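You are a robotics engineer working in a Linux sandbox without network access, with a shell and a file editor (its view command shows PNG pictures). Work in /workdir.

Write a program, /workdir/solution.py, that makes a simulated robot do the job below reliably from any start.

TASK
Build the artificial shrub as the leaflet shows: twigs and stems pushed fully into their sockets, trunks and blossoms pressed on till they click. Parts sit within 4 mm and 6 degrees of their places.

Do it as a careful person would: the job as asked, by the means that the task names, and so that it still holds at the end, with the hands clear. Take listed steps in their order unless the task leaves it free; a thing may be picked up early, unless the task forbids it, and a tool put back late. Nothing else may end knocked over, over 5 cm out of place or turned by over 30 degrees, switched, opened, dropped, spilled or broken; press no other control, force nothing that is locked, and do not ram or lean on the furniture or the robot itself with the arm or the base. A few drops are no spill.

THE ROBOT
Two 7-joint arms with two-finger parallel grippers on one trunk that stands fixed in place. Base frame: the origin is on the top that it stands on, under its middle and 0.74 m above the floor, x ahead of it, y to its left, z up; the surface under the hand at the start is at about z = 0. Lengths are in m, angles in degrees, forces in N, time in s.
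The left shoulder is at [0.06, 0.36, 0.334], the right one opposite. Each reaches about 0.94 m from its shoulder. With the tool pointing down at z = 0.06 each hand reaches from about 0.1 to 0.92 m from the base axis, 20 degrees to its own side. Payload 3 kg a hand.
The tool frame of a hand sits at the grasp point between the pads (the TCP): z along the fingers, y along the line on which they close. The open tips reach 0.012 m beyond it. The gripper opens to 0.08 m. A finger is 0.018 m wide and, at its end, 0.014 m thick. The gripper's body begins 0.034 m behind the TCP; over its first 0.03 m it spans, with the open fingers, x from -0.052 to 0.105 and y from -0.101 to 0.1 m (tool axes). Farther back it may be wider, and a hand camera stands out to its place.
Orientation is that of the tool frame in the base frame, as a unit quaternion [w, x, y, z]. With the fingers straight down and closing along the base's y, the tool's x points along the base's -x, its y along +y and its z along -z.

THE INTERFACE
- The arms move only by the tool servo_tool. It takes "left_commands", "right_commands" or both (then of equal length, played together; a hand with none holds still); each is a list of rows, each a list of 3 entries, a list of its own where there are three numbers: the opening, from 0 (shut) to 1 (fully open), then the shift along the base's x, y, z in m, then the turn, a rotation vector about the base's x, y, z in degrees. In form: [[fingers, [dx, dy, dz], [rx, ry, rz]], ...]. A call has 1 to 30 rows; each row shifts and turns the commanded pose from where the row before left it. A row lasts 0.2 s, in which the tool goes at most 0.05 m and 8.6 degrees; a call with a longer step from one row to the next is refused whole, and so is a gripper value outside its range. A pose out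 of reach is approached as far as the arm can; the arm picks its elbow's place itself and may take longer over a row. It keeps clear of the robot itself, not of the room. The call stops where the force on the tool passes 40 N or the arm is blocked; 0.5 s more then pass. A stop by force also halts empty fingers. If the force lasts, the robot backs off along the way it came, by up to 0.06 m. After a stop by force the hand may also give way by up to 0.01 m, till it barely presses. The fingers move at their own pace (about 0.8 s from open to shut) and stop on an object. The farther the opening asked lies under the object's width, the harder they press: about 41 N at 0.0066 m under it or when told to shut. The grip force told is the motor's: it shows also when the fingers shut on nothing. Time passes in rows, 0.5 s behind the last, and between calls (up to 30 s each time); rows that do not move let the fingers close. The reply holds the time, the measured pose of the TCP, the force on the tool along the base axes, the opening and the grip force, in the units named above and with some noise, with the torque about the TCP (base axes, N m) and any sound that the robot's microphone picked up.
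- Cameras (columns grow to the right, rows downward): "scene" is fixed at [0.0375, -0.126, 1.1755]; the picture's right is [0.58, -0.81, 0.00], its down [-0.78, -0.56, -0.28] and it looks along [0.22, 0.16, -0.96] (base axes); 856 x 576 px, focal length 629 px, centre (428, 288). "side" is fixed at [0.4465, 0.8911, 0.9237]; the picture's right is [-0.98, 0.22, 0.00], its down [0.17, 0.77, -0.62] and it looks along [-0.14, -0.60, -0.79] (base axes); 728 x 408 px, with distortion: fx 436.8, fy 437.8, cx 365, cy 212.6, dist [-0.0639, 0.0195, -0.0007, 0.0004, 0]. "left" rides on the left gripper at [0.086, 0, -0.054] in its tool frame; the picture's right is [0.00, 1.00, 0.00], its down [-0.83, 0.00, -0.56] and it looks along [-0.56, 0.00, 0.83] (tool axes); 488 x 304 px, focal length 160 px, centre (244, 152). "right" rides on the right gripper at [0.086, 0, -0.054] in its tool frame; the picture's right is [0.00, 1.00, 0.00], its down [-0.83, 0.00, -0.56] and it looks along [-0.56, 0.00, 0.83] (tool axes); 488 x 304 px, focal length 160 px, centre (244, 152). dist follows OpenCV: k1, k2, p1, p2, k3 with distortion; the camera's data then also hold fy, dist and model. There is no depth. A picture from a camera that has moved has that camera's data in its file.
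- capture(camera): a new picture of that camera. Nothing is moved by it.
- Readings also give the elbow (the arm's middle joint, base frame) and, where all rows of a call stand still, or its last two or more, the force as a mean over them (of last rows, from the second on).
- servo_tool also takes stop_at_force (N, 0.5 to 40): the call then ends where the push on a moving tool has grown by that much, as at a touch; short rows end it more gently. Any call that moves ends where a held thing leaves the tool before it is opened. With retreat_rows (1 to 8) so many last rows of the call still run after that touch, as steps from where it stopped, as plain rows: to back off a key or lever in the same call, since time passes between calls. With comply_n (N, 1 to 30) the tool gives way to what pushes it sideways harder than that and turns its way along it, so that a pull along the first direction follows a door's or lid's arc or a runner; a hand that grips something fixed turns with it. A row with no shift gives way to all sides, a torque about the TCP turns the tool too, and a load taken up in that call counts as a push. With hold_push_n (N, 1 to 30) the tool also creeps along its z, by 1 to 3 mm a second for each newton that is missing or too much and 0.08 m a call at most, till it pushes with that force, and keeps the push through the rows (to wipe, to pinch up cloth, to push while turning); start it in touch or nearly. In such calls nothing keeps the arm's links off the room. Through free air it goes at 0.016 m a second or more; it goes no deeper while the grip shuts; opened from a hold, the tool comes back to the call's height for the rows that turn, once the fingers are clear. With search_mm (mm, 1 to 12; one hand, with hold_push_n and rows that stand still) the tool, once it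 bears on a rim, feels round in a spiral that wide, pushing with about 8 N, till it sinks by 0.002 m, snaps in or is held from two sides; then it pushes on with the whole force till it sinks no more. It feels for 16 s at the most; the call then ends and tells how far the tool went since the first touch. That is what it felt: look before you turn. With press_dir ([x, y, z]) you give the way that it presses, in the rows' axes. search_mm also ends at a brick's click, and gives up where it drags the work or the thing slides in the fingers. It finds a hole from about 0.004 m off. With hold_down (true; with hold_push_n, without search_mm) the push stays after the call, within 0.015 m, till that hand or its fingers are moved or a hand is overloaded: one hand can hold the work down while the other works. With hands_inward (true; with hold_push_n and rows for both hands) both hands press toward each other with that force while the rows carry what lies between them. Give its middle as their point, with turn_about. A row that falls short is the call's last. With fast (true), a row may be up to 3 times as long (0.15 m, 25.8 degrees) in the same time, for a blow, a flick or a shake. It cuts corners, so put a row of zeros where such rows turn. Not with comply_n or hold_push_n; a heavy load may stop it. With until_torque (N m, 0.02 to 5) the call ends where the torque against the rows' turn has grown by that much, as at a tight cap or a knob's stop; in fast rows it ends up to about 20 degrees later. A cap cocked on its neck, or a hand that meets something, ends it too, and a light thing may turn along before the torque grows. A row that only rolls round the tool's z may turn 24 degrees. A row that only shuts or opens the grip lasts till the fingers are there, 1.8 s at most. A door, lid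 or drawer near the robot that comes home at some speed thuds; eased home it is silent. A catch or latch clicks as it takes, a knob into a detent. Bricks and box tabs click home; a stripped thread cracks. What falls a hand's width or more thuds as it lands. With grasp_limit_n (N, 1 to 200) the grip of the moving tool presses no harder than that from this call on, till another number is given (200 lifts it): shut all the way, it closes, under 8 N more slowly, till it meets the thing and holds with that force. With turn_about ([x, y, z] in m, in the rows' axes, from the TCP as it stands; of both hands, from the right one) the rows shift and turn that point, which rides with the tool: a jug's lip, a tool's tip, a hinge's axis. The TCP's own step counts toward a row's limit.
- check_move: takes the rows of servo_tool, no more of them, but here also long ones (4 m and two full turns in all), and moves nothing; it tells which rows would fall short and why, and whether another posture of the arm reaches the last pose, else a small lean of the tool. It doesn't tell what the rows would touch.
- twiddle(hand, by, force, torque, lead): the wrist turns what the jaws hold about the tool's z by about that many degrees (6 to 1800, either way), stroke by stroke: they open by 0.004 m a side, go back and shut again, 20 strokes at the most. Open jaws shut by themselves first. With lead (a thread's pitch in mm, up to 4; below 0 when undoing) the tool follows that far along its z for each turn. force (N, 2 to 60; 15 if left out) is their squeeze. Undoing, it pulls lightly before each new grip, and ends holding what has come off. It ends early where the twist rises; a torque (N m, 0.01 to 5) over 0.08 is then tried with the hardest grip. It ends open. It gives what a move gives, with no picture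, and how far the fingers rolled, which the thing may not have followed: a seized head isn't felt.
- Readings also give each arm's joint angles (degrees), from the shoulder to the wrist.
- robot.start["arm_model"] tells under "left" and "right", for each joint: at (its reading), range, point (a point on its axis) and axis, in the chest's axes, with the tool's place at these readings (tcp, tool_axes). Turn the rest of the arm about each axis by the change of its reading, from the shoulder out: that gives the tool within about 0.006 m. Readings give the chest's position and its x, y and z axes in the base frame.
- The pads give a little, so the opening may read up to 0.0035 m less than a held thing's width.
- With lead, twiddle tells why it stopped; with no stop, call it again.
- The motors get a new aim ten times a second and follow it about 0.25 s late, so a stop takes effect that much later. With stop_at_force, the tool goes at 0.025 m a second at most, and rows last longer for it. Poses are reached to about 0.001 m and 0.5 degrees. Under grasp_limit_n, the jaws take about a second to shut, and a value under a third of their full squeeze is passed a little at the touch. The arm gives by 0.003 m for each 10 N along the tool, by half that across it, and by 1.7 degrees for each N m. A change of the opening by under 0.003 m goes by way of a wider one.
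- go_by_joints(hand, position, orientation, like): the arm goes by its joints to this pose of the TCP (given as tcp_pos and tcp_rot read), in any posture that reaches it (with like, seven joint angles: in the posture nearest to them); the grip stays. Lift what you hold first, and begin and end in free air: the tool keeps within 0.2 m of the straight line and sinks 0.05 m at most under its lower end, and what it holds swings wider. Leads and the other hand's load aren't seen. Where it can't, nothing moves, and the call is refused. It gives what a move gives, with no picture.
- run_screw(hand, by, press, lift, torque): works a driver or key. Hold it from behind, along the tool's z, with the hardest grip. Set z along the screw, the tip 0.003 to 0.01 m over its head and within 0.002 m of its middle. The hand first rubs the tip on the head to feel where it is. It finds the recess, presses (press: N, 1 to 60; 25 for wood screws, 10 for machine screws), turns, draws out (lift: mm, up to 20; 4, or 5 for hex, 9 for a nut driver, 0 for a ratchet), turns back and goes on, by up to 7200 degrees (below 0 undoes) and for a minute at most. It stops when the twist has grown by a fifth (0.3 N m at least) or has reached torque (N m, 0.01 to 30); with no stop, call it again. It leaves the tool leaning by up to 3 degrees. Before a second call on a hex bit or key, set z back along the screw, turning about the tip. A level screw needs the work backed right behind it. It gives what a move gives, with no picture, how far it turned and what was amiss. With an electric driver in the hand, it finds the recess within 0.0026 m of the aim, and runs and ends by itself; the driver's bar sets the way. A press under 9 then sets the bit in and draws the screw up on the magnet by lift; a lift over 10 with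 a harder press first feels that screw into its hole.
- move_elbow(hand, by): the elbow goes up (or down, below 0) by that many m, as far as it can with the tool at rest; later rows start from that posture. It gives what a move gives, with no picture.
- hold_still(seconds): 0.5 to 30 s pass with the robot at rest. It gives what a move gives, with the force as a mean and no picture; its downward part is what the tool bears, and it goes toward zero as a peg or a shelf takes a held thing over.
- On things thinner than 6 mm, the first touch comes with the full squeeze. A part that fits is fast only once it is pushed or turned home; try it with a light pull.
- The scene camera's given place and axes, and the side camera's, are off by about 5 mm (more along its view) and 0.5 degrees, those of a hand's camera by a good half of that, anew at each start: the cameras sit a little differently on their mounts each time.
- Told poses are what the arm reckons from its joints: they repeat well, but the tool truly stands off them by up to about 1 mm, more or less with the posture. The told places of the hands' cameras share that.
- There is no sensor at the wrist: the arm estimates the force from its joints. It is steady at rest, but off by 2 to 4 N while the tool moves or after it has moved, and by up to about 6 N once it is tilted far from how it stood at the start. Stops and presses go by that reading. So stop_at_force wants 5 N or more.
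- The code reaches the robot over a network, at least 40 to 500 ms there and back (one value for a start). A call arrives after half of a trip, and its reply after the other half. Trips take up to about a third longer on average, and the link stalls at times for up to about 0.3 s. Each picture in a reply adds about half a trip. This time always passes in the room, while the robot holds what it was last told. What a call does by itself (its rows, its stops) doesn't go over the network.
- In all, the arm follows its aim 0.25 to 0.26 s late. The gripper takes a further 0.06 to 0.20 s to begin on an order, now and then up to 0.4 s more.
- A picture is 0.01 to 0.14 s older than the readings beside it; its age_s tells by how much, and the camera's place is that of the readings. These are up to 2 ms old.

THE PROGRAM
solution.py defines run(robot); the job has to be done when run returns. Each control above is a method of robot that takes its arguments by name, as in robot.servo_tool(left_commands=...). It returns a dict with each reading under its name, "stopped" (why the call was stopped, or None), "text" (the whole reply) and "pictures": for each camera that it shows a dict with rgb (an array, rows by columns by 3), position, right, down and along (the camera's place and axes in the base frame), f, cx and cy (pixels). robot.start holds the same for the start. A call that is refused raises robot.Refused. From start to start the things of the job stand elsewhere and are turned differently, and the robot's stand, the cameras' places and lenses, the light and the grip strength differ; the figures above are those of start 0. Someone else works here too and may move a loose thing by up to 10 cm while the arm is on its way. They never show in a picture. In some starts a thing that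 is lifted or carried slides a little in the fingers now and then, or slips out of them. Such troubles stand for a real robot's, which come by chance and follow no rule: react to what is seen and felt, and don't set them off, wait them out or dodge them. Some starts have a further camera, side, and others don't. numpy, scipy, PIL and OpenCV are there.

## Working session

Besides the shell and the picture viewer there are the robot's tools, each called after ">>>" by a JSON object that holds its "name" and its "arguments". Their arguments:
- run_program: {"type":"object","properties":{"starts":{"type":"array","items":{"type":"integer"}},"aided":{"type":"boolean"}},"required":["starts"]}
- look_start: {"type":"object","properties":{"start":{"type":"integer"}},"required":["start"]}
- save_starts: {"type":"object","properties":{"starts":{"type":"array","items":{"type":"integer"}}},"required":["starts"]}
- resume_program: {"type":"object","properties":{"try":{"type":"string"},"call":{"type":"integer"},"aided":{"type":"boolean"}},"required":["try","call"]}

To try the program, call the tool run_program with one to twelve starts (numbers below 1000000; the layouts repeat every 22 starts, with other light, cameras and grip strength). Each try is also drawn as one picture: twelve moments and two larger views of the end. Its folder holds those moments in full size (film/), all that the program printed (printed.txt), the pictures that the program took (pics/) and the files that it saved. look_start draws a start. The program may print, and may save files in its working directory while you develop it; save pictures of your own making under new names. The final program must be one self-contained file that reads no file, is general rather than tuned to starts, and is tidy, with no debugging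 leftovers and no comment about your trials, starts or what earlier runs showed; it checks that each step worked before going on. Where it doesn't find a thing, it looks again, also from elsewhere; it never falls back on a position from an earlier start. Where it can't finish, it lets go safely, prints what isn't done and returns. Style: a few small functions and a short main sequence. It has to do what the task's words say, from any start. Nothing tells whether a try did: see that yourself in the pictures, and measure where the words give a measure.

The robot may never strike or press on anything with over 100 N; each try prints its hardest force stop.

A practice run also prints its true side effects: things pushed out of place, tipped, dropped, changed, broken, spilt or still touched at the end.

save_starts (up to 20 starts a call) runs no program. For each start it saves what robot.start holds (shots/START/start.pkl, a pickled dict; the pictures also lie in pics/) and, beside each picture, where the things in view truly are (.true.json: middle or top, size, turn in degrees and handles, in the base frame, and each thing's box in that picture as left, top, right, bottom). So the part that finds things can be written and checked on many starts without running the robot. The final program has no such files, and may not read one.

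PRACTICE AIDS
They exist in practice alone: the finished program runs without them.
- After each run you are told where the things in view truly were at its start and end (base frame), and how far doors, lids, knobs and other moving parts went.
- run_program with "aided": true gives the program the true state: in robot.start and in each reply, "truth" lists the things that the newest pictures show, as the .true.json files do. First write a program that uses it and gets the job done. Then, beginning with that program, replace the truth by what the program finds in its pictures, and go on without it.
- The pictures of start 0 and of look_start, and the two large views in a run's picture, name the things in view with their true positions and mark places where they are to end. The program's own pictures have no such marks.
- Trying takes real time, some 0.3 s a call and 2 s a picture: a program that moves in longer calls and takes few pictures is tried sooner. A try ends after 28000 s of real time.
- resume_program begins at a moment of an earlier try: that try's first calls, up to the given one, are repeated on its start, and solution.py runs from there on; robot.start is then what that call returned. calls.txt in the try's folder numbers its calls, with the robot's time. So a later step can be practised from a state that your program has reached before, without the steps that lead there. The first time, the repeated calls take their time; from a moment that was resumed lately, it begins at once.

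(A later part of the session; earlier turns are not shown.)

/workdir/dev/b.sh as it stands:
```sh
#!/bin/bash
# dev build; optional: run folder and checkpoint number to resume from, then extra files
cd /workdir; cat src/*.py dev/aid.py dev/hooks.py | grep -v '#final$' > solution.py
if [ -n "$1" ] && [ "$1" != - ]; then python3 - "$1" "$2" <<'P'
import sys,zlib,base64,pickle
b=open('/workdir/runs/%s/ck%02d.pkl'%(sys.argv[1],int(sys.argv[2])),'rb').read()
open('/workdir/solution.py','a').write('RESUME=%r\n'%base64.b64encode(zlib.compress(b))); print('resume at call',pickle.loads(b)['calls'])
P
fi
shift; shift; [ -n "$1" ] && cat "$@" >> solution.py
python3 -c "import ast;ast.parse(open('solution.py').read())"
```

```bash
cd /workdir && cat src/3_arms.py
```

```text
# ---------------------------------------------------------------- the arms

DOWN = turn(Y, 180)
LEAST_WRIST_BEND = 6
STIFFNESS = 3000
BERTH = 0.029
LEVERS = np.radians([0.65, 0.65, 0.5, 0.55, 0.35, 0.35, 0.12])
Plan = namedtuple('Plan', 'cost posture tag')
UPPER_ARM, FOREARM, WRIST_TO_TCP = np.array([[0.0825, 0, 0.316], [-0.0825, 0, 0.384], [-0.088, 0, 0.207]])
POLE = np.vstack([np.linspace((-0.015, 0, 0.08, 0.025), (-0.17, 0, 0.8, 0.025), 24), (-0.15, 0, 0.88, 0.12),
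                  np.linspace((-0.12, 0, 0.087, 0.03), (0.052, 0, 0.087, 0.03), 9), (0, 0, 0.02, 0.055), (0, 0, 0.05, 0.045)])


def about(axis, radians):
    """Rotation matrices about one axis."""
    (x, y, z), radians = axis, radians[:, None, None]
    cross = np.array([(0, -z, y), (z, 0, -x), (-y, x, 0)])
    return np.eye(3) + np.sin(radians) * cross + (1 - np.cos(radians)) * (cross @ cross)


def camera_pose(picture):
    pose = shift(*picture['position'])
    pose[:3, :3] = Rotation.from_matrix(np.transpose([picture[k] for k in ('right', 'down', 'along')])).as_matrix()
    return pose


def hand_balls(width):
    """The hand as balls (x, y, z, radius) in the tool frame."""
    balls = [(x, y, -0.046, 0.013) for x in (-0.008, 0.008) for y in np.linspace(-0.09, 0.09, 11)]
    balls += [(0, y, -0.063, 0.026) for y in np.linspace(-0.078, 0.078, 7)]
    balls += [(0, y, -0.088, 0.03) for y in np.linspace(-0.075, 0.075, 7)]
    balls += [(-0.038, 0, -0.056, 0.019), (-0.038, 0, -0.072, 0.019), (0.093, 0, -0.065, 0.019),
              (0.066, 0, -0.076, 0.009), (0.048, 0, -0.083, 0.009), (0, 0.07, -0.125, 0.03), (0, -0.07, -0.125, 0.03)]
    balls += [(0, 0, z, 0.048) for z in (-0.14, -0.175, -0.21, -0.25)]
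    for side in (-1, 1):
        balls += [(x, side * (width / 2 + 0.007), z, 0.0072) for x in (-0.003, 0.003) for z in (0.0055, -0.004)]
        balls += [(0, side * (width / 2 + 0.013), -0.016, 0.011), (0, side * (width / 2 + 0.017), -0.027, 0.012)]
    return np.array(balls)


@functools.cache
def part_balls(kind):
    points = thin_out(CLOUDS[kind], 0.01)
    return np.c_[points, np.full(len(points), 0.002)]


def gap_between(a, b):
    """Least gap between two sets of balls; the first may be a stack of sets."""
    distance = np.sqrt(np.maximum((a[..., :3] ** 2).sum(-1)[..., None] + (b[..., :3] ** 2).sum(-1)[..., None, :]
                                  - 2 * a[..., :3] @ np.swapaxes(b[..., :3], -1, -2), 0))
    return (distance - a[..., 3, None] - b[..., None, :, 3]).min((-1, -2))


class Obstacles:
    """What a hand has to keep clear of: the table, the room round it, points on things, and the rest of the robot.

    The berth round the robot is a little wider than the robot itself asks for, so some of it may be dared.
    """

    def __init__(self, points, balls, floor, dared):
        self.tree = cKDTree(points, compact_nodes=False, balanced_tree=False)
        self.balls, self.floor, self.dared = balls, floor, dared

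    def gap(self, balls):
        x, y, z, radius = np.moveaxis(balls, -1, 0)
        things = self.tree.query(balls[..., :3], eps=0.05, distance_upper_bound=0.1)[0] - 0.001
        room = np.maximum(np.minimum(0.45 - abs(x - 0.3), 0.9 - abs(y)), z - 0.3)
        return (np.minimum(np.minimum(things, room), z - self.floor + 0.002) - radius).min(-1)


class Arm:
    def __init__(self, robot, name):
        self.robot, self.name = robot, name
        model = robot.start['arm_model'][name]
        self.low, self.high = np.array(model['range'], float).T
        self.low[5] = LEAST_WRIST_BEND
        self.shoulder = np.add(robot.start['chest position'], model['point'][0])
        self.mirror = np.sign(model['axis'][0][2])
        self.signs = np.where(np.arange(7) % 2, 1, self.mirror)
        self.opening, self.load, self.grey, self.slack, self.clicked = 1.0, None, None, play(), False
        self.grip = play(self)
        self.read(robot.start)
        self.aim = self.pose
        self.camera = Frame(inverse(self.pose) @ camera_pose(robot.start['pictures'][name]), self)

    def at(self, view=None):
        """The tool's true pose: the told one, with the slack by which it is off in this posture."""
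        pose, slack = view.tools[self] if view else (self.pose, self.slack)
        return pose @ slack.local

    def chain(self, view=None):
        return [(view.tools[self][1] if view else self.slack, self.at(view))]

    def read(self, reply):
        self.pose = shift(*reply[self.name + '_tcp_pos'])
        self.pose[:3, :3] = Rotation.from_quat(np.roll(reply[self.name + '_tcp_rot'], -1)).as_matrix()
        self.joints = np.array(reply[self.name + '_joint angles'])
        self.width = reply[self.name + '_grip_width']
        self.force = np.array(reply[self.name + '_contact_force'])
        return reply

    def postures(self, pose):
        """All joint angles that reach the pose, on a grid of the last joint."""
        a7 = np.radians(np.arange(self.low[6] + 2, self.high[6], 4)) * self.mirror
        r6 = pose[:3, :3] @ about(Z, -a7)
        wrist = pose[:3, 3] - r6 @ WRIST_TO_TCP - self.shoulder
        l1, l2 = np.linalg.norm(UPPER_ARM), np.linalg.norm(FOREARM)
        with np.errstate(invalid='ignore', divide='ignore'):
            a4 = (np.arccos(((wrist ** 2).sum(1) - l1 ** 2 - l2 ** 2) / (2 * l1 * l2))
                  + np.arcsin(UPPER_ARM[0] / l1) - np.arcsin(FOREARM[0] / l2))
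            ux = UPPER_ARM[0] * np.cos(a4) - UPPER_ARM[2] * np.sin(a4) + FOREARM[0]
            uz = UPPER_ARM[0] * np.sin(a4) + UPPER_ARM[2] * np.cos(a4) + FOREARM[2]
            v = np.einsum('nji,nj->ni', r6, wrist)
            a5 = np.arcsin(-v[:, 1] / ux)
        found = np.flatnonzero(np.isfinite(a5))
        if not len(found):
            return np.empty((0, 7))
        a5 = np.r_[a5[found], np.pi - a5[found]]
        a4, a7, r6, ux, uz, v = (value[np.r_[found, found]] for value in (a4, a7, r6, ux, uz, v))
        a6 = np.arctan2(ux * np.cos(a5), uz) - np.arctan2(v[:, 0], v[:, 2])
        r3 = r6 @ about(Y, -a6) @ about(Z, -a5) @ about(Y, -a4)
        a1, a2 = np.arctan2(r3[:, 1, 2], r3[:, 0, 2]), np.arccos(np.clip(r3[:, 2, 2], -1, 1))
        a3 = np.arctan2(r3[:, 2, 1], -r3[:, 2, 0])
        q = np.vstack([np.c_[a1, a2, a3, a4, a5, a6, a7], np.c_[a1 + np.pi, -a2, a3 + np.pi, a4, a5, a6, a7]])
        middle = (self.low + self.high) / 2
        q = (np.degrees(q) * self.signs - middle + 180) % 360 - 180 + middle
        return q[self.leeway(q) > 3]

    def leeway(self, q):
        return np.minimum(q - self.low, self.high - q).min(-1)

    def body(self, q):
        """For each row of joint angles: the tool's pose, and balls for the column, upper arm and forearm."""
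        a = np.radians(np.atleast_2d(q)) * self.signs
        r2 = about(Z, a[:, 0]) @ about(Y, a[:, 1])
        r3 = r2 @ about(Z, a[:, 2])
        r4 = r3 @ about(Y, a[:, 3])
        r5 = r4 @ about(Z, a[:, 4])
        r6 = r5 @ about(Y, a[:, 5])
        shoulder = np.tile(self.shoulder, (len(a), 1))
        elbow = shoulder + r3 @ UPPER_ARM
        wrist = elbow + r4 @ FOREARM
        tool = np.tile(np.eye(4), (len(a), 1, 1))
        tool[:, :3, :3], tool[:, :3, 3] = r6 @ about(Z, a[:, 6]), wrist + r6 @ WRIST_TO_TCP

        def balls(origin, axes, *rows):
            rows = np.array(rows) * (1, self.mirror, 1, 1)
            return np.dstack([origin[:, None] + rows[:, :3] @ np.swapaxes(axes, 1, 2), np.tile(rows[:, 3], (len(a), 1))])

        column = balls(shoulder, np.tile(np.eye(3), (len(a), 1, 1)), (-0.068, 0.008, -0.3, 0.082),
                       (0.007, 0.006, -0.282, 0.073), (0.005, 0.006, -0.228, 0.075), (0, 0, -0.173, 0.06))
        turret = balls(shoulder, about(Z, a[:, 0]), (0, -0.012, -0.112, 0.06), (0, -0.005, -0.055, 0.066),
                       (0, -0.073, 0, 0.055), (0, 0.073, 0, 0.055), (0, 0, 0, 0.06))
        upper = np.hstack([balls(shoulder, r2, (0, 0.03, 0.07, 0.056), (0, 0, 0.13, 0.06), (0, 0, 0.19, 0.06)),
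                           balls(elbow, r3, (-0.06, 0, -0.07, 0.062), (0, -0.055, 0, 0.06), (0, 0.055, 0, 0.06),
                                 (0, 0, 0, 0.06))])
        fore = np.hstack([balls(wrist, r5, (0, 0, -0.3, 0.064), (0, 0, -0.24, 0.062), (0, 0.03, -0.19, 0.055),
                                (0, 0.07, -0.14, 0.04), (0, 0.08, -0.1, 0.04), (0, 0.08, -0.05, 0.042),
                                (0, 0.073, 0, 0.052), (0, -0.006, -0.004, 0.058)),
                          balls(wrist, r6, (-0.045, 0, 0, 0.052))])
        return tool, np.hstack([column, turret]), upper, fore

    def held(self):
        """The load's pose in the tool frame."""
        return self.grip.local @ self.load.local

    def own_balls(self):
        """The hand and its load as balls in the tool frame."""
        hand = hand_balls(self.width)
        return np.vstack([hand, placed(self.held(), part_balls(self.load.kind))]) if self.load else hand

    def all_balls(self, joints, berth=0.0):
        """The arm and the hand as balls, those of the arm larger by the berth."""
        tool, *links = self.body(joints)
        balls = np.hstack([*links, placed(tool, hand_balls(self.width))])[0]
        balls[balls[:, 3] >= 0.04, 3] += berth
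        return balls

    def gaps(self, q, balls, obstacles):
        """For each row of joint angles: the gaps from the balls on the tool and from the links to things, and to the robot.

        Gaps to the robot itself have their margins taken off already, and so count tenfold.
        """
        tool, column, upper, fore = self.body(q)
        hand = placed(tool, balls)
        own = np.min([gap_between(np.hstack([upper, fore, hand]), obstacles.balls) - 0.004,
                      gap_between(hand, np.hstack([column, upper])) - BERTH, gap_between(fore[:, 2:], column) - BERTH,
                      gap_between(hand[:, balls[:, 2] > -0.12], fore[:, :6]) + 0.02], axis=0) + obstacles.dared
        return np.c_[obstacles.gap(hand), obstacles.gap(np.hstack([upper[:, 3:], fore])) - 0.012, 10 * own]

    def plan(self, poses, balls, obstacles, margin, tag=None):
        """The best way through poses that follow each other closely, or None."""
        room = obstacles.gap(placed(np.array(poses), balls)).min()
        if room > margin and len(poses) > 1:
            room = min(room, obstacles.gap(placed(np.linspace(poses[:-1], poses[1:], 5)[1:-1], balls)).min())
        q = self.postures(poses[0]) if room > margin else ()
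        if not len(q):
            return None
        cost = np.abs(q - self.joints).mean(1) / 200 - self.body(q)[2][:, -1, 2] + 60 * max(0.012 - room, 0)
        chain = [q]
        for pose in poses[1:]:
            options = self.postures(pose)
            if not len(options):
                return None
            distance = np.abs(q[:, None] - options).max(-1)
            q = options[distance.argmin(1)]
            cost += np.where(distance.min(1) > 30, np.inf, distance.min(1) / 100)
            chain.append(q)
        chain = np.array(chain)
        cost += np.maximum(20 - self.leeway(chain).min(0), 0) ** 2 / 200
        best = [i for i in np.argsort(cost)[:48:3] if np.isfinite(cost[i])]
        for some in filter(None, (best[:2], best[2:])):
            gaps = self.gaps(chain[:, some].reshape(-1, 7), balls, obstacles).reshape(len(poses), -1, 3).min((0, 2))
            costs = cost[some] + 20 * np.maximum(min(room, 0.03) - gaps, 0) + np.where(gaps > margin, 0, np.inf)
            if np.isfinite(costs.min()):
                return Plan(costs.min(), chain[0, some[costs.argmin()]], tag)
        return None

    def stray(self, q):
        """A random posture near this one: either with any joints turned, or with the tool raised and hardly turned."""
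        if RANDOM.random() < 0.5:
            return RANDOM.normal(q, RANDOM.choice((8, 20, 50)))
        here, *nudged = self.body(np.vstack([q, q + np.eye(7)]))[0]
        slopes = np.transpose([np.r_[(pose - here)[:3, 3], rotation_between(here, pose) / 300] for pose in nudged])
        way = RANDOM.normal((0, 0, 0.05, 0, 0, 0), 0.02)
        return q + slopes.T @ np.linalg.solve(slopes @ slopes.T + 1e-7 * np.eye(6), way)

    def route(self, goal, obstacles, effort):
        """Joint waypoints to the goal, by growing a tree from each end and shortening what they find."""
        balls, ends = self.own_balls(), np.array([self.joints, goal])
        end_gaps = self.gaps(ends, balls, obstacles) - 0.002

        def advance(a, b):
            """The farthest point on the line from a to b that is reached with the margin."""
            q = np.linspace(a, b, int(joint_distance(a, b) / 0.015) + 2)
            needed = np.minimum((end_gaps + 5 * margin * joint_distance(q[:, None], ends)[..., None]).min(1), margin)
            for i in range(1, len(q), 8):
                blocked = (self.gaps(q[i:i + 8], balls, obstacles) < needed[i:i + 8]).any(1)
                if blocked.any():
                    return q[i + blocked.argmax() - 1]
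            return b

        trees = [[[ends[0]]], [[ends[1]]]]
        aim = ends[0]
        for step in range(effort):
            margin, paths = max(0.03 - step / 10000, 0.008), []
            for tree in trees[::1 if step % 2 else -1]:
                paths.append(tree[joint_distance(np.array([path[-1] for path in tree]), aim).argmin()])
                aim, wanted = advance(paths[-1][-1], aim), aim
                if joint_distance(aim, paths[-1][-1]) > 0:
                    tree.append(paths[-1] + [aim])
            if aim is wanted:
                way = paths[0] + [aim] + paths[1][::-1]
                log('  route', step) if step > 60 else 0  #dbg
                return shorten(way if step % 2 else way[::-1], lambda a, b: advance(a, b) is b)[1:]
            tree = trees[step % 2]
            aim = np.clip(self.stray(tree[RANDOM.integers(len(tree))][-1]), self.low + 4, self.high - 4)
        raise NoWay(f'there is no free way for the {self.name} arm')

    def travel(self, goal, obstacles, effort=5000):
        """Go by the joints to a posture, round the obstacles."""
        for _ in range(8):
            if all(self.follow(q, obstacles) for q in self.route(goal, obstacles, effort)):
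                return
            if np.abs(self.body(goal)[0][0] - self.pose).max() < 0.015:
                return
        raise NoWay(f'the {self.name} arm did not get to its place')

    def follow(self, goal, obstacles):
        """Hop along the line to a posture, in shorter hops near things. Tells whether the arm kept to the line."""
        path = np.linspace(self.joints, goal, int(np.abs(goal - self.joints).max() / 5) + 2)
        tools, _, _, forearms = self.body(path)
        room = obstacles.gap(placed(tools, self.own_balls()))
        at = 0
        while at < len(path) - 1:
            end = at + 1
            while end + 1 < len(path) and is_direct(tools[at:end + 2, :3, 3]) and 5 * (end - at) < 20 + 1200 * room[at:end + 2].min():
                end += 1
            while not self.hop(tools[end], path[end]):
                if end == at + 1:
                    self.move(tools[end], 0.04)
                    break
                end = (at + end + 1) // 2
            at = end
            if np.abs(self.body(self.joints)[3] - forearms[at]).max() > 0.03:
                log('off', self.name, path[at].round(), self.joints.round())  #dbg
                return False
        return True

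    def hop(self, pose, like):
        """Go by the joints to a pose, in a posture like this one. Tells whether the robot agreed to."""
        try:
            reply = self.robot.go_by_joints(hand=self.name, position=pose[:3, 3].tolist(), like=like.tolist(),
                                            orientation=np.roll(Rotation.from_matrix(pose[:3, :3]).as_quat(), 1).tolist())
        except self.robot.Refused:
            log('refused', self.joints, like.round())  #dbg
            return False
        self.slack, self.aim = play(), pose
        self.take_in(reply)
        return True

    def take_in(self, reply, may_stop=False):
        self.read(reply)
        self.clicked |= 'snap' in reply['text']
        if reply['stopped']:
            self.aim = self.pose
            if not may_stop:
                raise Trouble(f'the {self.name} arm was stopped')
        return reply

    def servo(self, way, spin=0 * Z, rows=1, **options):
        """Shift and turn the commanded pose, in equal rows."""
        steps = np.diff(np.round(np.linspace(0 * Z, way, rows + 1), 4), axis=0)
        spins = np.diff(np.round(np.linspace(0 * Z, spin, rows + 1), 1), axis=0)
        commands = [[self.opening, step.tolist(), spin.tolist()] for step, spin in zip(steps, spins)]
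        place = self.aim[:3, 3] + steps.sum(0)
        self.aim = turn(spins.sum(0), 1) @ self.aim
        self.aim[:3, 3] = place
        return self.take_in(self.robot.servo_tool(**{self.name + '_commands': commands}, **options), 'stop_at_force' in options)

    def move(self, pose, step):
        """Move the tool straight through free air to a told pose. Returns by how much it missed."""
        way, spin = pose[:3, 3] - self.aim[:3, 3], rotation_between(self.aim, pose)
        self.servo(way, spin, int(min(max(np.linalg.norm(way) / step, np.linalg.norm(spin) / 6) + 1, 30)))
        miss = max(np.linalg.norm(self.lag()), np.linalg.norm(rotation_between(self.aim, self.pose)) / 600)
        if miss > 0.0012:
            log('    miss', (self.lag() * 1000).round(1), rotation_between(self.aim, self.pose).round(1))  #dbg
            self.aim = self.pose
        return miss

    def glide(self, pose, step=0.03):
        """Move the tool straight through free air, and make sure that it got there."""
        pose = pose @ inverse(self.slack.local)
        if self.move(pose, step) > 0.0012 and self.move(pose, step) > 0.004:
            raise Trouble(f'the {self.name} arm fell short')

    def lag(self):
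        """How far the tool is held back from where it was told to go."""
        return self.aim[:3, 3] - self.pose[:3, 3]

    def set_fingers(self, width, **options):
        self.opening = float(np.clip(width / 0.08, 0, 1))
        return self.servo(0 * Z, **options)


def cheapest(options):
    return min(filter(None, options), key=lambda option: option.cost, default=None)


def joint_distance(a, b):
    return np.linalg.norm((a - b) * LEVERS, axis=-1)


def is_direct(path):
    """Whether a hop may take this path of the tool."""
    strays = np.linalg.norm(path - np.linspace(path[0], path[-1], len(path)), axis=1).max()
    return strays < 0.1 and path[:, 2].min() > min(path[0, 2], path[-1, 2]) - 0.03


def placed(poses, balls):
    """The balls of a frame at its pose, or at each of its poses."""
    centres = balls[:, :3] @ np.swapaxes(poses[..., :3, :3], -1, -2) + poses[..., None, :3, 3]
    return np.concatenate([centres, 0 * centres[..., :1] + balls[:, 3:]], -1)


def shorten(way, free):
    for _ in range(2):
        dense = [q for a, b in zip(way, way[1:]) for q in (a, (a + b) / 2)] + [way[-1]]
        way, at = [dense[0]], 0
        while at < len(dense) - 1:
            at = next(i for i in range(len(dense) - 1, at, -1) if i == at + 1 or free(dense[at], dense[i]))
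            way.append(dense[at])
        way.reverse()
    return way
```

```bash
cd /workdir && cat src/6_cell.py src/7_planning.py
```

```text
# ---------------------------------------------------------------- looking round

PARK = np.array([-80.0, -20, 0, 115, 0, 85, 0])
SURVEY = (0.55, 0.1), (0.36, 0.1), (0.17, 0.1), (0.36, 0.34), (0.55, 0.34), (0.55, 0.58), (0.36, 0.58), (0.17, 0.62)
ABOVE_ALL = 0.265
DIRECTIONS = np.array([(turn(Z, heading) @ turn(Y, -rise))[:3, 0] for rise in (48, 60, 72, 84) for heading in range(0, 360, 20)])
# How far a thing may be off, in mm and degrees: one that stands on the table, one that only slides on it, one in its seat.
STANDING = (4, 4, 0.01), (0.001, 0.001, 4)
SLIDING = (4, 4, 0.01), (0.001, 0.001, 0.2)
SEATED = (0.5, 0.5, 1), (3, 3, 5)


def aimed(eye, target, roll):
    """Pose of a camera at the eye that looks at the target."""
    along = unit(target - eye)
    right = unit(np.cross(along, Z + 0.001 * X))
    pose = shift(*eye)
    pose[:3, :3] = np.c_[right, np.cross(along, right), along]
    return pose @ turn(Z, roll)


def turn_to_slot(planter, views):
    """Turn the planter till its slot runs the way that the edges on the boss do, and covers the dark patch there."""
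    def light(pose):
        slot = carry(pose, fill(SLOT, 0.001))[None]
        return sum(sample(view.logs(), view.project(slot)[0]).mean() for view in views)

    grid, vote = np.mgrid[-0.012:0.012:0.00025, -0.012:0.012:0.00025], 0
    top = carry(planter.at(), np.dstack([*grid, np.full(grid[0].shape, SLOT[0, 2])]))
    for view in views:
        patch = cv2.GaussianBlur(sample(np.exp(view.logs()), view.project(top)[0]).mean(2), (0, 0), 2)
        slopes = np.dstack(np.gradient(patch))[np.hypot(*grid) < 0.009] @ (1, 1j)
        accord = np.average(np.exp(4j * np.angle(slopes)), weights=abs(slopes) ** 2 + 1e-9)
        vote += accord * abs(accord) ** 5
    planter.local = min((planter.local @ turn(Z, np.degrees(np.angle(vote)) / 4 + spin) for spin in (0, 90)), key=light)
    log('slot', np.degrees(np.arctan2(*planter.local[1::-1, 0])))  #dbg


class Cell:
    """The robot and all that it knows of the things on its table."""

    def __init__(self, robot):
        self.robot, self.things, self.views, self.cleared = robot, [], [], False
        self.arms = [Arm(robot, 'left'), Arm(robot, 'right')]

    def other(self, arm):
        return self.arms[arm is self.arms[0]]

    def all(self, kind):
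        return [thing for thing in self.things if thing.kind == kind]

    def planter(self):
        return self.all('planter')[0]

    def loose(self, *kinds):
        return [thing for thing in self.things if thing.kind in kinds and not thing.parent]

    def parts_near(self, thing, reach):
        """The other loose parts round a thing, the nearest first."""
        distances = {part: np.linalg.norm(part.middle() - thing.middle()) for part in self.loose(*PARTS) if part is not thing}
        return [part for part in sorted(distances, key=distances.get) if distances[part] < reach]

    def missing(self, kinds):
        return [kind for kind in kinds for _ in range(STOCK[kind] - len(self.all(kind)))]

    def obstacles(self, arm, without=(), also=(), floor=0.0, dared=0.0, other_stays=False):
        """What the arm has to keep clear of. The other arm counts as parked, unless it stays or holds something."""
        other = self.other(arm)
        clouds = [thing.cloud(padded=not dared) for thing in self.things if thing not in (*without, arm.load)]
        clouds += [thing.cloud() for thing in also]
        balls = other.all_balls(other.joints if other_stays or other.load else PARK, berth=BERTH - 0.004)
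        return Obstacles(np.vstack(clouds + [-Z]), np.vstack([POLE + (0, 0, 0, 0.009), balls]), floor, dared)

    def snap(self, arm):
        reply = self.robot.capture(camera=arm.name)
        view = View(reply['pictures'][arm.name], arm, self.arms)
        keep(self, view, reply)  #dbg
        return view

    def park(self, arm):
        """Fold an empty arm out of the way. Its hand keeps up, clear of what may have fallen on the table."""
        if not arm.load and np.abs(arm.joints - PARK).max() > 12:
            balls = placed(arm.pose, arm.own_balls())
            floor = np.clip((balls[:, 2] - balls[:, 3]).min() - 0.03, 0, 0.12) if self.things else ABOVE_ALL
            arm.travel(PARK, self.obstacles(arm, floor=floor, other_stays=True))

    def look_from(self, arm, eyes, target, obstacles, dip=14):
        """A view of the target from the first of the eyes that the hand's camera gets to, or None."""
        patience = 4
        for eye in eyes:
            poses = [aimed(eye, target, roll) @ turn(X, -dip) @ inverse(arm.camera.local) for roll in range(0, 360, 45)]
            plan = cheapest(arm.plan([pose], arm.own_balls(), obstacles, 0.012) for pose in poses) if patience else None
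            if plan:
                try:
                    arm.travel(plan.posture, obstacles, effort=300)
                    return self.snap(arm)
                except NoWay:
                    log('  look: no way')  #dbg
                    patience -= 1
        return None

    def look_round(self, target, distance):
        """Views of a place from above and from different sides, by each hand."""
        views = []
        for arm in self.arms[::-1]:
            self.park(self.other(arm))
            obstacles, directions = self.obstacles(arm), DIRECTIONS
            for _ in range(3):
                directions = sorted(directions, key=lambda d: angle(d, arm.camera.at()[:3, 3] - target))
                views.append(self.look_from(arm, [target + distance * d for d in directions], target, obstacles))
                directions = [d for d in directions if angle(d, arm.camera.at()[:3, 3] - target) > 45]
        return list(filter(None, views))

    def fly_over(self):
        """Views of the whole table from above, each time from somewhat different places."""
        self.views, stray = [], 0.05 if self.things else 0.02
        for arm in self.arms:
            if not self.things:
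                arm.glide(shift(z=max(ABOVE_ALL + 0.095 - arm.pose[2, 3], 0)) @ arm.pose)
            elif arm.pose[2, 3] < ABOVE_ALL + 0.095:
                self.park(arm)
        for arm in self.arms:
            self.park(self.other(arm))
            side, views, obstacles = np.sign(arm.shoulder[1]), [], self.obstacles(arm, floor=ABOVE_ALL)
            for x, y in SURVEY[::int(side)] + RANDOM.uniform(-stray, stray, (len(SURVEY), 2)):
                target = np.array([0.6 * x + 0.13, side * (0.7 * y + 0.1), 0])
                views.append(self.look_from(arm, [np.array([x, side * y, z]) for z in (0.41, 0.5)], target, obstacles, 0))
            if not any(views):
                raise Trouble(f'the {arm.name} hand gets no view of the table')
            self.views += filter(None, views)
            arm.grey = np.median(np.vstack([view.table_logs() for view in views if view]), axis=0)

    def find(self, *kinds, least_share=CLEAR):
        if self.missing(kinds):
            self.things += Volume(self.views, self.things).pick_out(self.missing(kinds), least_share)

    def find_planter(self):
        """Find the planter. If it was moved, what is built on it has moved along."""
        if not self.all('planter'):
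            self.find('planter')
            if not self.all('planter'):
                raise Trouble('the planter is not to be seen')
            return self.calibrate(self.views, (7, 5, 4, 3, 2))
        planter = self.planter()
        if settle(nearest(self.views, planter), planter, self.things, spread=SLIDING) < FAIR:
            moved = Volume(self.views, []).best_shift(planter.with_riders(self.things)) @ planter.local
            settle(nearest(self.views, planter), planter, self.things, [moved @ turn(Z, spin) for spin in (0, 15, -15, 30, -30)], STANDING)

    def calibrate(self, views, reaches):
        """Find how the cameras sit on the hands, from how the things look in the views."""
        free = {thing: STANDING if thing.stands() else (3, 5) for thing in self.loose(*STOCK) if thing.kind != 'leaflet'}
        share = fit(views, list(free), self.things, {**free, **{arm.camera: (5, 0.4) for arm in self.arms}}, reaches)
        log('calibrated %.2f' % share, *[(arm.camera.local[:3, 3] * 1000).round(1) for arm in self.arms])  #dbg

    def check_seats(self):
        """Note which parts have come out of their seats, in part or altogether."""
        for thing in [thing for thing in self.things if thing.seat]:
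            before = thing.local
            share = settle(nearest(self.views, thing), thing, self.things, spins_of(thing), SEATED)
            log('  seat', thing.kind, '%.2f' % share, (twist_of(inverse(thing.home) @ thing.local) * ([1000] * 3 + [57] * 3)).round(1))  #dbg
            if share > CLEAR and thing.kind in LEAFY and not thing.is_home() and thing.with_riders(self.things) == [thing]:
                thing.loosen()
            elif share < PLAIN and thing in self.things and (strays := Volume(self.views, self.things).pick_out([thing.kind], FAIR)):
                self.things = [other for other in self.things if other not in thing.with_riders(self.things)] + strays
            elif share < CLEAR or thing.kind not in LEAFY:
                thing.local = before

    def survey(self):
        """Look over the table: check what is known, and find what is not."""
        self.fly_over()
        self.find_planter()
        for thing in self.loose(*STOCK.keys() - {'planter', 'leaflet'}):
            if settle(nearest(self.views, thing), thing, self.things, spread=STANDING if thing.stands() else (4, 6)) < CLEAR:
                self.things.remove(thing)
        self.check_seats()
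        for least_share in (CLEAR, FAIR, FAIR):
            self.find('twig', 'ring', 'stem', 'blossom', least_share=least_share)
            self.find('twig block', 'stem block', 'trunk block', 'lower', 'upper', 'leaflet', least_share=least_share)
        if open_seats(self.things, 'lower'):
            planter = self.planter()
            close = self.look_round(carry(planter.at(), SLOT.mean(0)), 0.17)
            self.calibrate(self.views + close, (3, 2, 2))
            turn_to_slot(planter, close)


# ---------------------------------------------------------------- planning

Grasp = namedtuple('Grasp', 'pose width cost')
Pick = namedtuple('Pick', 'cost thing arm grasp posture seat', defaults=[None])
ALL_ROUND, ACROSS, ALONG, DIAGONAL = range(0, 360, 15), (0, 180), (90, 270), range(45, 360, 90)
ASKEW = [heading + off for heading in ALONG for off in (15, -15, 30, -30)]
# Where each part may be held: the height, how far the TCP stays short of the axis, the headings, and the width there.
# By its top a part can be put in. Held askew it is only carried; held by its foot it is passed to the other hand.
HANDLES = {
    'top': {'ring': [(0.018, 0, ALL_ROUND, 0.055)],
            'lower': [(0.095, 0, ALONG, 0.0206)],
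            'twig': [(0.133, 0, ALONG, 0.0235), (0.145, 0, DIAGONAL, 0.023)],
            'upper': [(0.07, 0, ALL_ROUND, 0.015), (0.074, 0.005, ALL_ROUND, 0.015), (0.072, 0.008, ALONG, 0.015)],
            'stem': [(0.081, 0, ALL_ROUND, 0.01), (0.081, 0.005, ALL_ROUND, 0.01)],
            'blossom': [(0.019, 0, ALL_ROUND, 0.044), (0.017, 0.007, ALL_ROUND, 0.044)]},
    'askew': {'lower': [(0.097, 0, ASKEW, 0.0255)], 'twig': [(0.145, 0, DIAGONAL, 0.023)]},
    'foot': {'lower': [(0.025, 0.004, ALL_ROUND, 0.023), (0.01, 0.004, ACROSS, 0.008), (0.01, 0.004, ALONG, 0.013)],
             'twig': [(0.032, 0.004, ALL_ROUND, 0.012), (0.038, 0.007, ALL_ROUND, 0.012)],
             'upper': [(0.004, 0.005, ALONG, 0.013), (0.004, 0.005, ACROSS, 0.008), (0.026, 0.005, ALL_ROUND, 0.018)],
             'stem': [(0.032, 0.005, ALL_ROUND, 0.012), (0.035, 0.007, ALL_ROUND, 0.012)],
             'blossom': [(0.001, 0.004, ALL_ROUND, 0.023)]}}
# The handles with the tilts of the hand against the part's axis, in the order in which they are tried.
BY_TOP = [('top', tilts) for tilts in ((0, 15), (30,), (45,), (60,))]
ANYHOW = BY_TOP + [('askew', (0, 15, 30, 45, 60)), ('foot', (90, 105, 120)), ('foot', (135, 150, 165, 180)),
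                   ('top', (75, 90)), ('foot', (45, 60, 75)), ('askew', (75, 90))]
EXTRA_OPENING, APPROACH, RUN_UP, MARGIN = 0.02, 0.055, 0.03, 0.003


def backed(pose, distance):
    return pose @ shift(z=-distance)


def bulk(kind, pose):
    """How wide the part is where the fingers pass on their way to this grasp."""
    x, y, z = carry(inverse(pose), CLOUDS[kind]).T
    return 2 * abs(y[(abs(x) < 0.0105) & (z < 0.0125)]).max()


@functools.cache
def grasp_families(kind, end, tilts):
    """The grasps at this end of a part with the hand tilted so, in families that are alike at the seat."""
    families = {}
    for rank, (height, short, headings, width) in enumerate(HANDLES[end].get(kind, ())):
        def pose_at(heading, tilt):
            return backed(shift(z=height) @ turn(Z, heading) @ DOWN @ turn(Y, tilt), short)

        balls, handle = hand_balls(width), bulk(kind, pose_at(headings[0], 0)) if end == 'top' else width
        for heading, tilt in itertools.product(headings, {*tilts, *np.negative(tilts)} - {-180}):
            pose = pose_at(heading, tilt)
            body = placed(pose, balls[balls[:, 2] < -0.03])
            foot_in_sight = end != 'top' or abs(inverse(pose)[0, 3]) < 0.1
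            if foot_in_sight and bulk(kind, pose) < handle + 0.004 and gap_between(body, part_balls(kind)) > -0.002:
                key = rank, tilt, heading % 180 * (kind in KEYED and end == 'top')
                hidden = max(np.sin(np.radians(tilt + 32)) * (-1 if end == 'foot' else 1) - 0.75, 0)
                families.setdefault(key, []).append(Grasp(pose, width, abs(tilt) / 50 * (end != 'foot') + 10 * hidden + rank))
    return list(families.values())


def way_up(thing):
    """The shift that frees a part from where it stands."""
    pose = thing.at()
    in_hole = thing.sunk or pose[2, 3] > 0.004 and pose[2, 2] > 0.9
    return shift(*(0.028 * pose[:3, 2] if in_hole else 0.012 * Z))


def best_pick(arm, thing, family, obstacles):
    """The best way to take a part with a grasp of this family, or None."""
    tools = thing.at() @ np.array([grasp.pose for grasp in family])
    balls, picks = hand_balls(family[0].width + EXTRA_OPENING), []
    room = obstacles.gap(placed(tools, balls))
    for i in np.argsort(-room + RANDOM.uniform(0, 0.004, len(tools))):
        tool, grasp = tools[i], family[i]
        if len(picks) == 4 or room[i] < MARGIN or any(a is arm and np.abs(g.pose - grasp.pose).max() < 0.2 for a, g in thing.tried):
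            continue
        away = backed(way_up(thing) @ tool, APPROACH)
        plan = arm.plan([backed(tool, APPROACH), tool, way_up(thing) @ tool, away], balls, obstacles, MARGIN)
        if plan and obstacles.gap(placed(away @ inverse(grasp.pose), part_balls(thing.kind))) > 0:
            picks.append(Pick(plan.cost + grasp.cost, thing, arm, grasp, plan.posture))
    return cheapest(picks)


def easiest_pick(cell, thing, tiers, arms=None, without=(), **options):
    """A way to take a part with a grasp of the first tier that has one, or None."""
    obstacles = {arm: cell.obstacles(arm, [thing, *without], **options) for arm in arms or cell.arms}
    picks = (cheapest(best_pick(arm, thing, family, obstacles[arm]) for arm in obstacles
                      for family in grasp_families(thing.kind, *tier)) for tier in tiers)
    return next(filter(None, picks), None)


def place_plan(arm, kind, seat, grasp, obstacles, margin=MARGIN):
    """The best way to put a part that is held so into its seat, tagged with the part's spin, or None."""
    depth, balls, plans = JOINTS[kind].depth, hand_balls(grasp.width + EXTRA_OPENING), []
    for spin in ACROSS if kind in KEYED else ALL_ROUND:
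        poses = [seat.at() @ turn(Z, spin) @ shift(z=z) @ grasp.pose for z in (depth + RUN_UP, depth, 0)]
        plans.append(arm.plan(poses + [backed(poses[-1], APPROACH)], balls, obstacles, margin - 0.003 * (kind == 'ring'), spin))
    return cheapest(plans)


def seat_for(cell, arm):
    """The hardest of the open seats that the load can be brought to as it is held, or None."""
    grasp, obstacles = Grasp(inverse(arm.held()), arm.width, 0), cell.obstacles(arm)
    plans = {seat: place_plan(arm, arm.load.kind, seat, grasp, obstacles) for seat in open_seats(cell.things, arm.load.kind)}
    return max(filter(plans.get, plans), key=lambda seat: plans[seat].cost, default=None)


def choose(cell, things, tiers=BY_TOP):
    """The pick and seat for the next step, with the hand as little tilted as can be.

    Where there is a choice of parts, the hardest seat comes first.
    """
    kind = things[0].kind
    seats, found = open_seats(cell.things, kind), []
    obstacles = {(arm, thing): cell.obstacles(arm, [thing]) for arm in cell.arms for thing in things}
    for tier in tiers:
        options = {seat: [] for seat in seats}
        for arm, family in itertools.product(cell.arms, grasp_families(kind, *tier) if seats else ()):
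            pick = cheapest(best_pick(arm, thing, family, obstacles[arm, thing]) for thing in things)
            for seat in seats if pick else ():
                if plan := place_plan(arm, kind, seat, pick.grasp, obstacles[arm, pick.thing]):
                    options[seat].append(pick._replace(cost=pick.cost + plan.cost, seat=seat))
        found += [cheapest(options[seat]) for seat in seats if options[seat]]
        seats = [seat for seat in seats if not options[seat]]
    return max(found, key=lambda pick: pick.cost, default=None)


def is_hemmed_in(cell, thing):
    """Whether a loose part will be hard to get at beside the shrub when its turn comes."""
    kinds = PARTS[:PARTS.index(thing.kind) + 1]
    ghosts = [Thing(ghost.kind, ghost.at() @ turn(Z, spin) @ np.diag((1.2, 1.2, 1.1, 1)))
              for ghost in yet_to_come(cell.things) if ghost.kind in kinds for spin in (0, 45, 90)]
    then = dict(without=cell.loose(*kinds), also=ghosts)
    if easiest_pick(cell, thing, BY_TOP[:2], **then):
        return False
    return bool(easiest_pick(cell, thing, BY_TOP[:2])) or not easiest_pick(cell, thing, BY_TOP[2:], **then)


def any_pick(cell, thing, without=()):
    """Any way to take a part, if need be closer by the robot's body than usual."""
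    picks = (easiest_pick(cell, thing, ANYHOW, without=without, dared=dared) for dared in (0, 0.005, 0.012))
    return next(filter(None, picks), None)


def in_the_way(cell, thing):
    """A neighbour that has to go before this part can be taken, or None."""
    near = cell.parts_near(thing, 0.25)
    if near and any_pick(cell, thing, near):
        return next((near[i] for i in range(len(near)) if any_pick(cell, thing, near[:i + 1])), None)
    return None


def free_spots(cell, arm):
    """Places on the table within the arm's reach that have room round them, the best first."""
    middle = cell.planter().at()[:3, 3]
    spots = np.mgrid[0.12:0.6:0.03, -0.48:0.5:0.03].reshape(2, -1).T + (0, middle[1])
    points = np.vstack([thing.cloud() for thing in cell.things + yet_to_come(cell.things) if thing is not arm.load])
    room = cKDTree(points[:, :2]).query(spots)[0]
    for foot in [a.shoulder for a in cell.arms] + [POLE[0]]:
        room = np.minimum(room, np.linalg.norm(spots - foot[:2], axis=1) - 0.13)
    merit = np.minimum(room, 0.11) - 0.1 * np.linalg.norm(spots - middle[:2], axis=1) - 0.2 * np.maximum(0.3 - spots[:, 0], 0)
    return [spots[i] for i in np.argsort(-merit) if room[i] > 0.05 and np.linalg.norm(spots[i] - arm.shoulder[:2]) < 0.85]


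def aside_plans(cell, arm):
    """Ways to set the load down on the table, tagged with the tool's pose: upright, else with the hand pointing down."""
    obstacles, spots, balls = cell.obstacles(arm), free_spots(cell, arm), hand_balls(arm.width + EXTRA_OPENING)
    lowest = min(carry(DOWN @ arm.held(), CORNERS[arm.load.kind])[:, 2].min(), -0.016)
    for tool, spot in itertools.product((inverse(arm.held()), shift(z=-lowest) @ DOWN), spots):
        tools = [shift(*spot) @ turn(Z, spin) @ tool for spin in ALL_ROUND[::2]]
        if plan := cheapest(arm.plan([shift(z=RUN_UP) @ t, t, backed(t, APPROACH)], balls, obstacles, MARGIN, t) for t in tools):
            yield plan


def offer_plans(cell, arm):
    """Ways to hold the load out toward the other arm, high over the table, the best first."""
    obstacles, side = cell.obstacles(arm), np.sign(arm.shoulder[1])
    poses = [shift(0.42, 0, 0.42) @ turn(X, side * lean) @ turn(Z, spin) for lean in (50, 90) for spin in ALL_ROUND[::3]]
    plans = [arm.plan([pose @ inverse(arm.held())], arm.own_balls(), obstacles, 0.03) for pose in poses]
    return sorted(filter(None, plans), key=lambda plan: plan.cost)
```

```bash
cd /workdir && bash dev/b.sh - - && grep -c RESUME= solution.py; wc solution.py
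```

```text
1
 1787 11278 95297 solution.py
```

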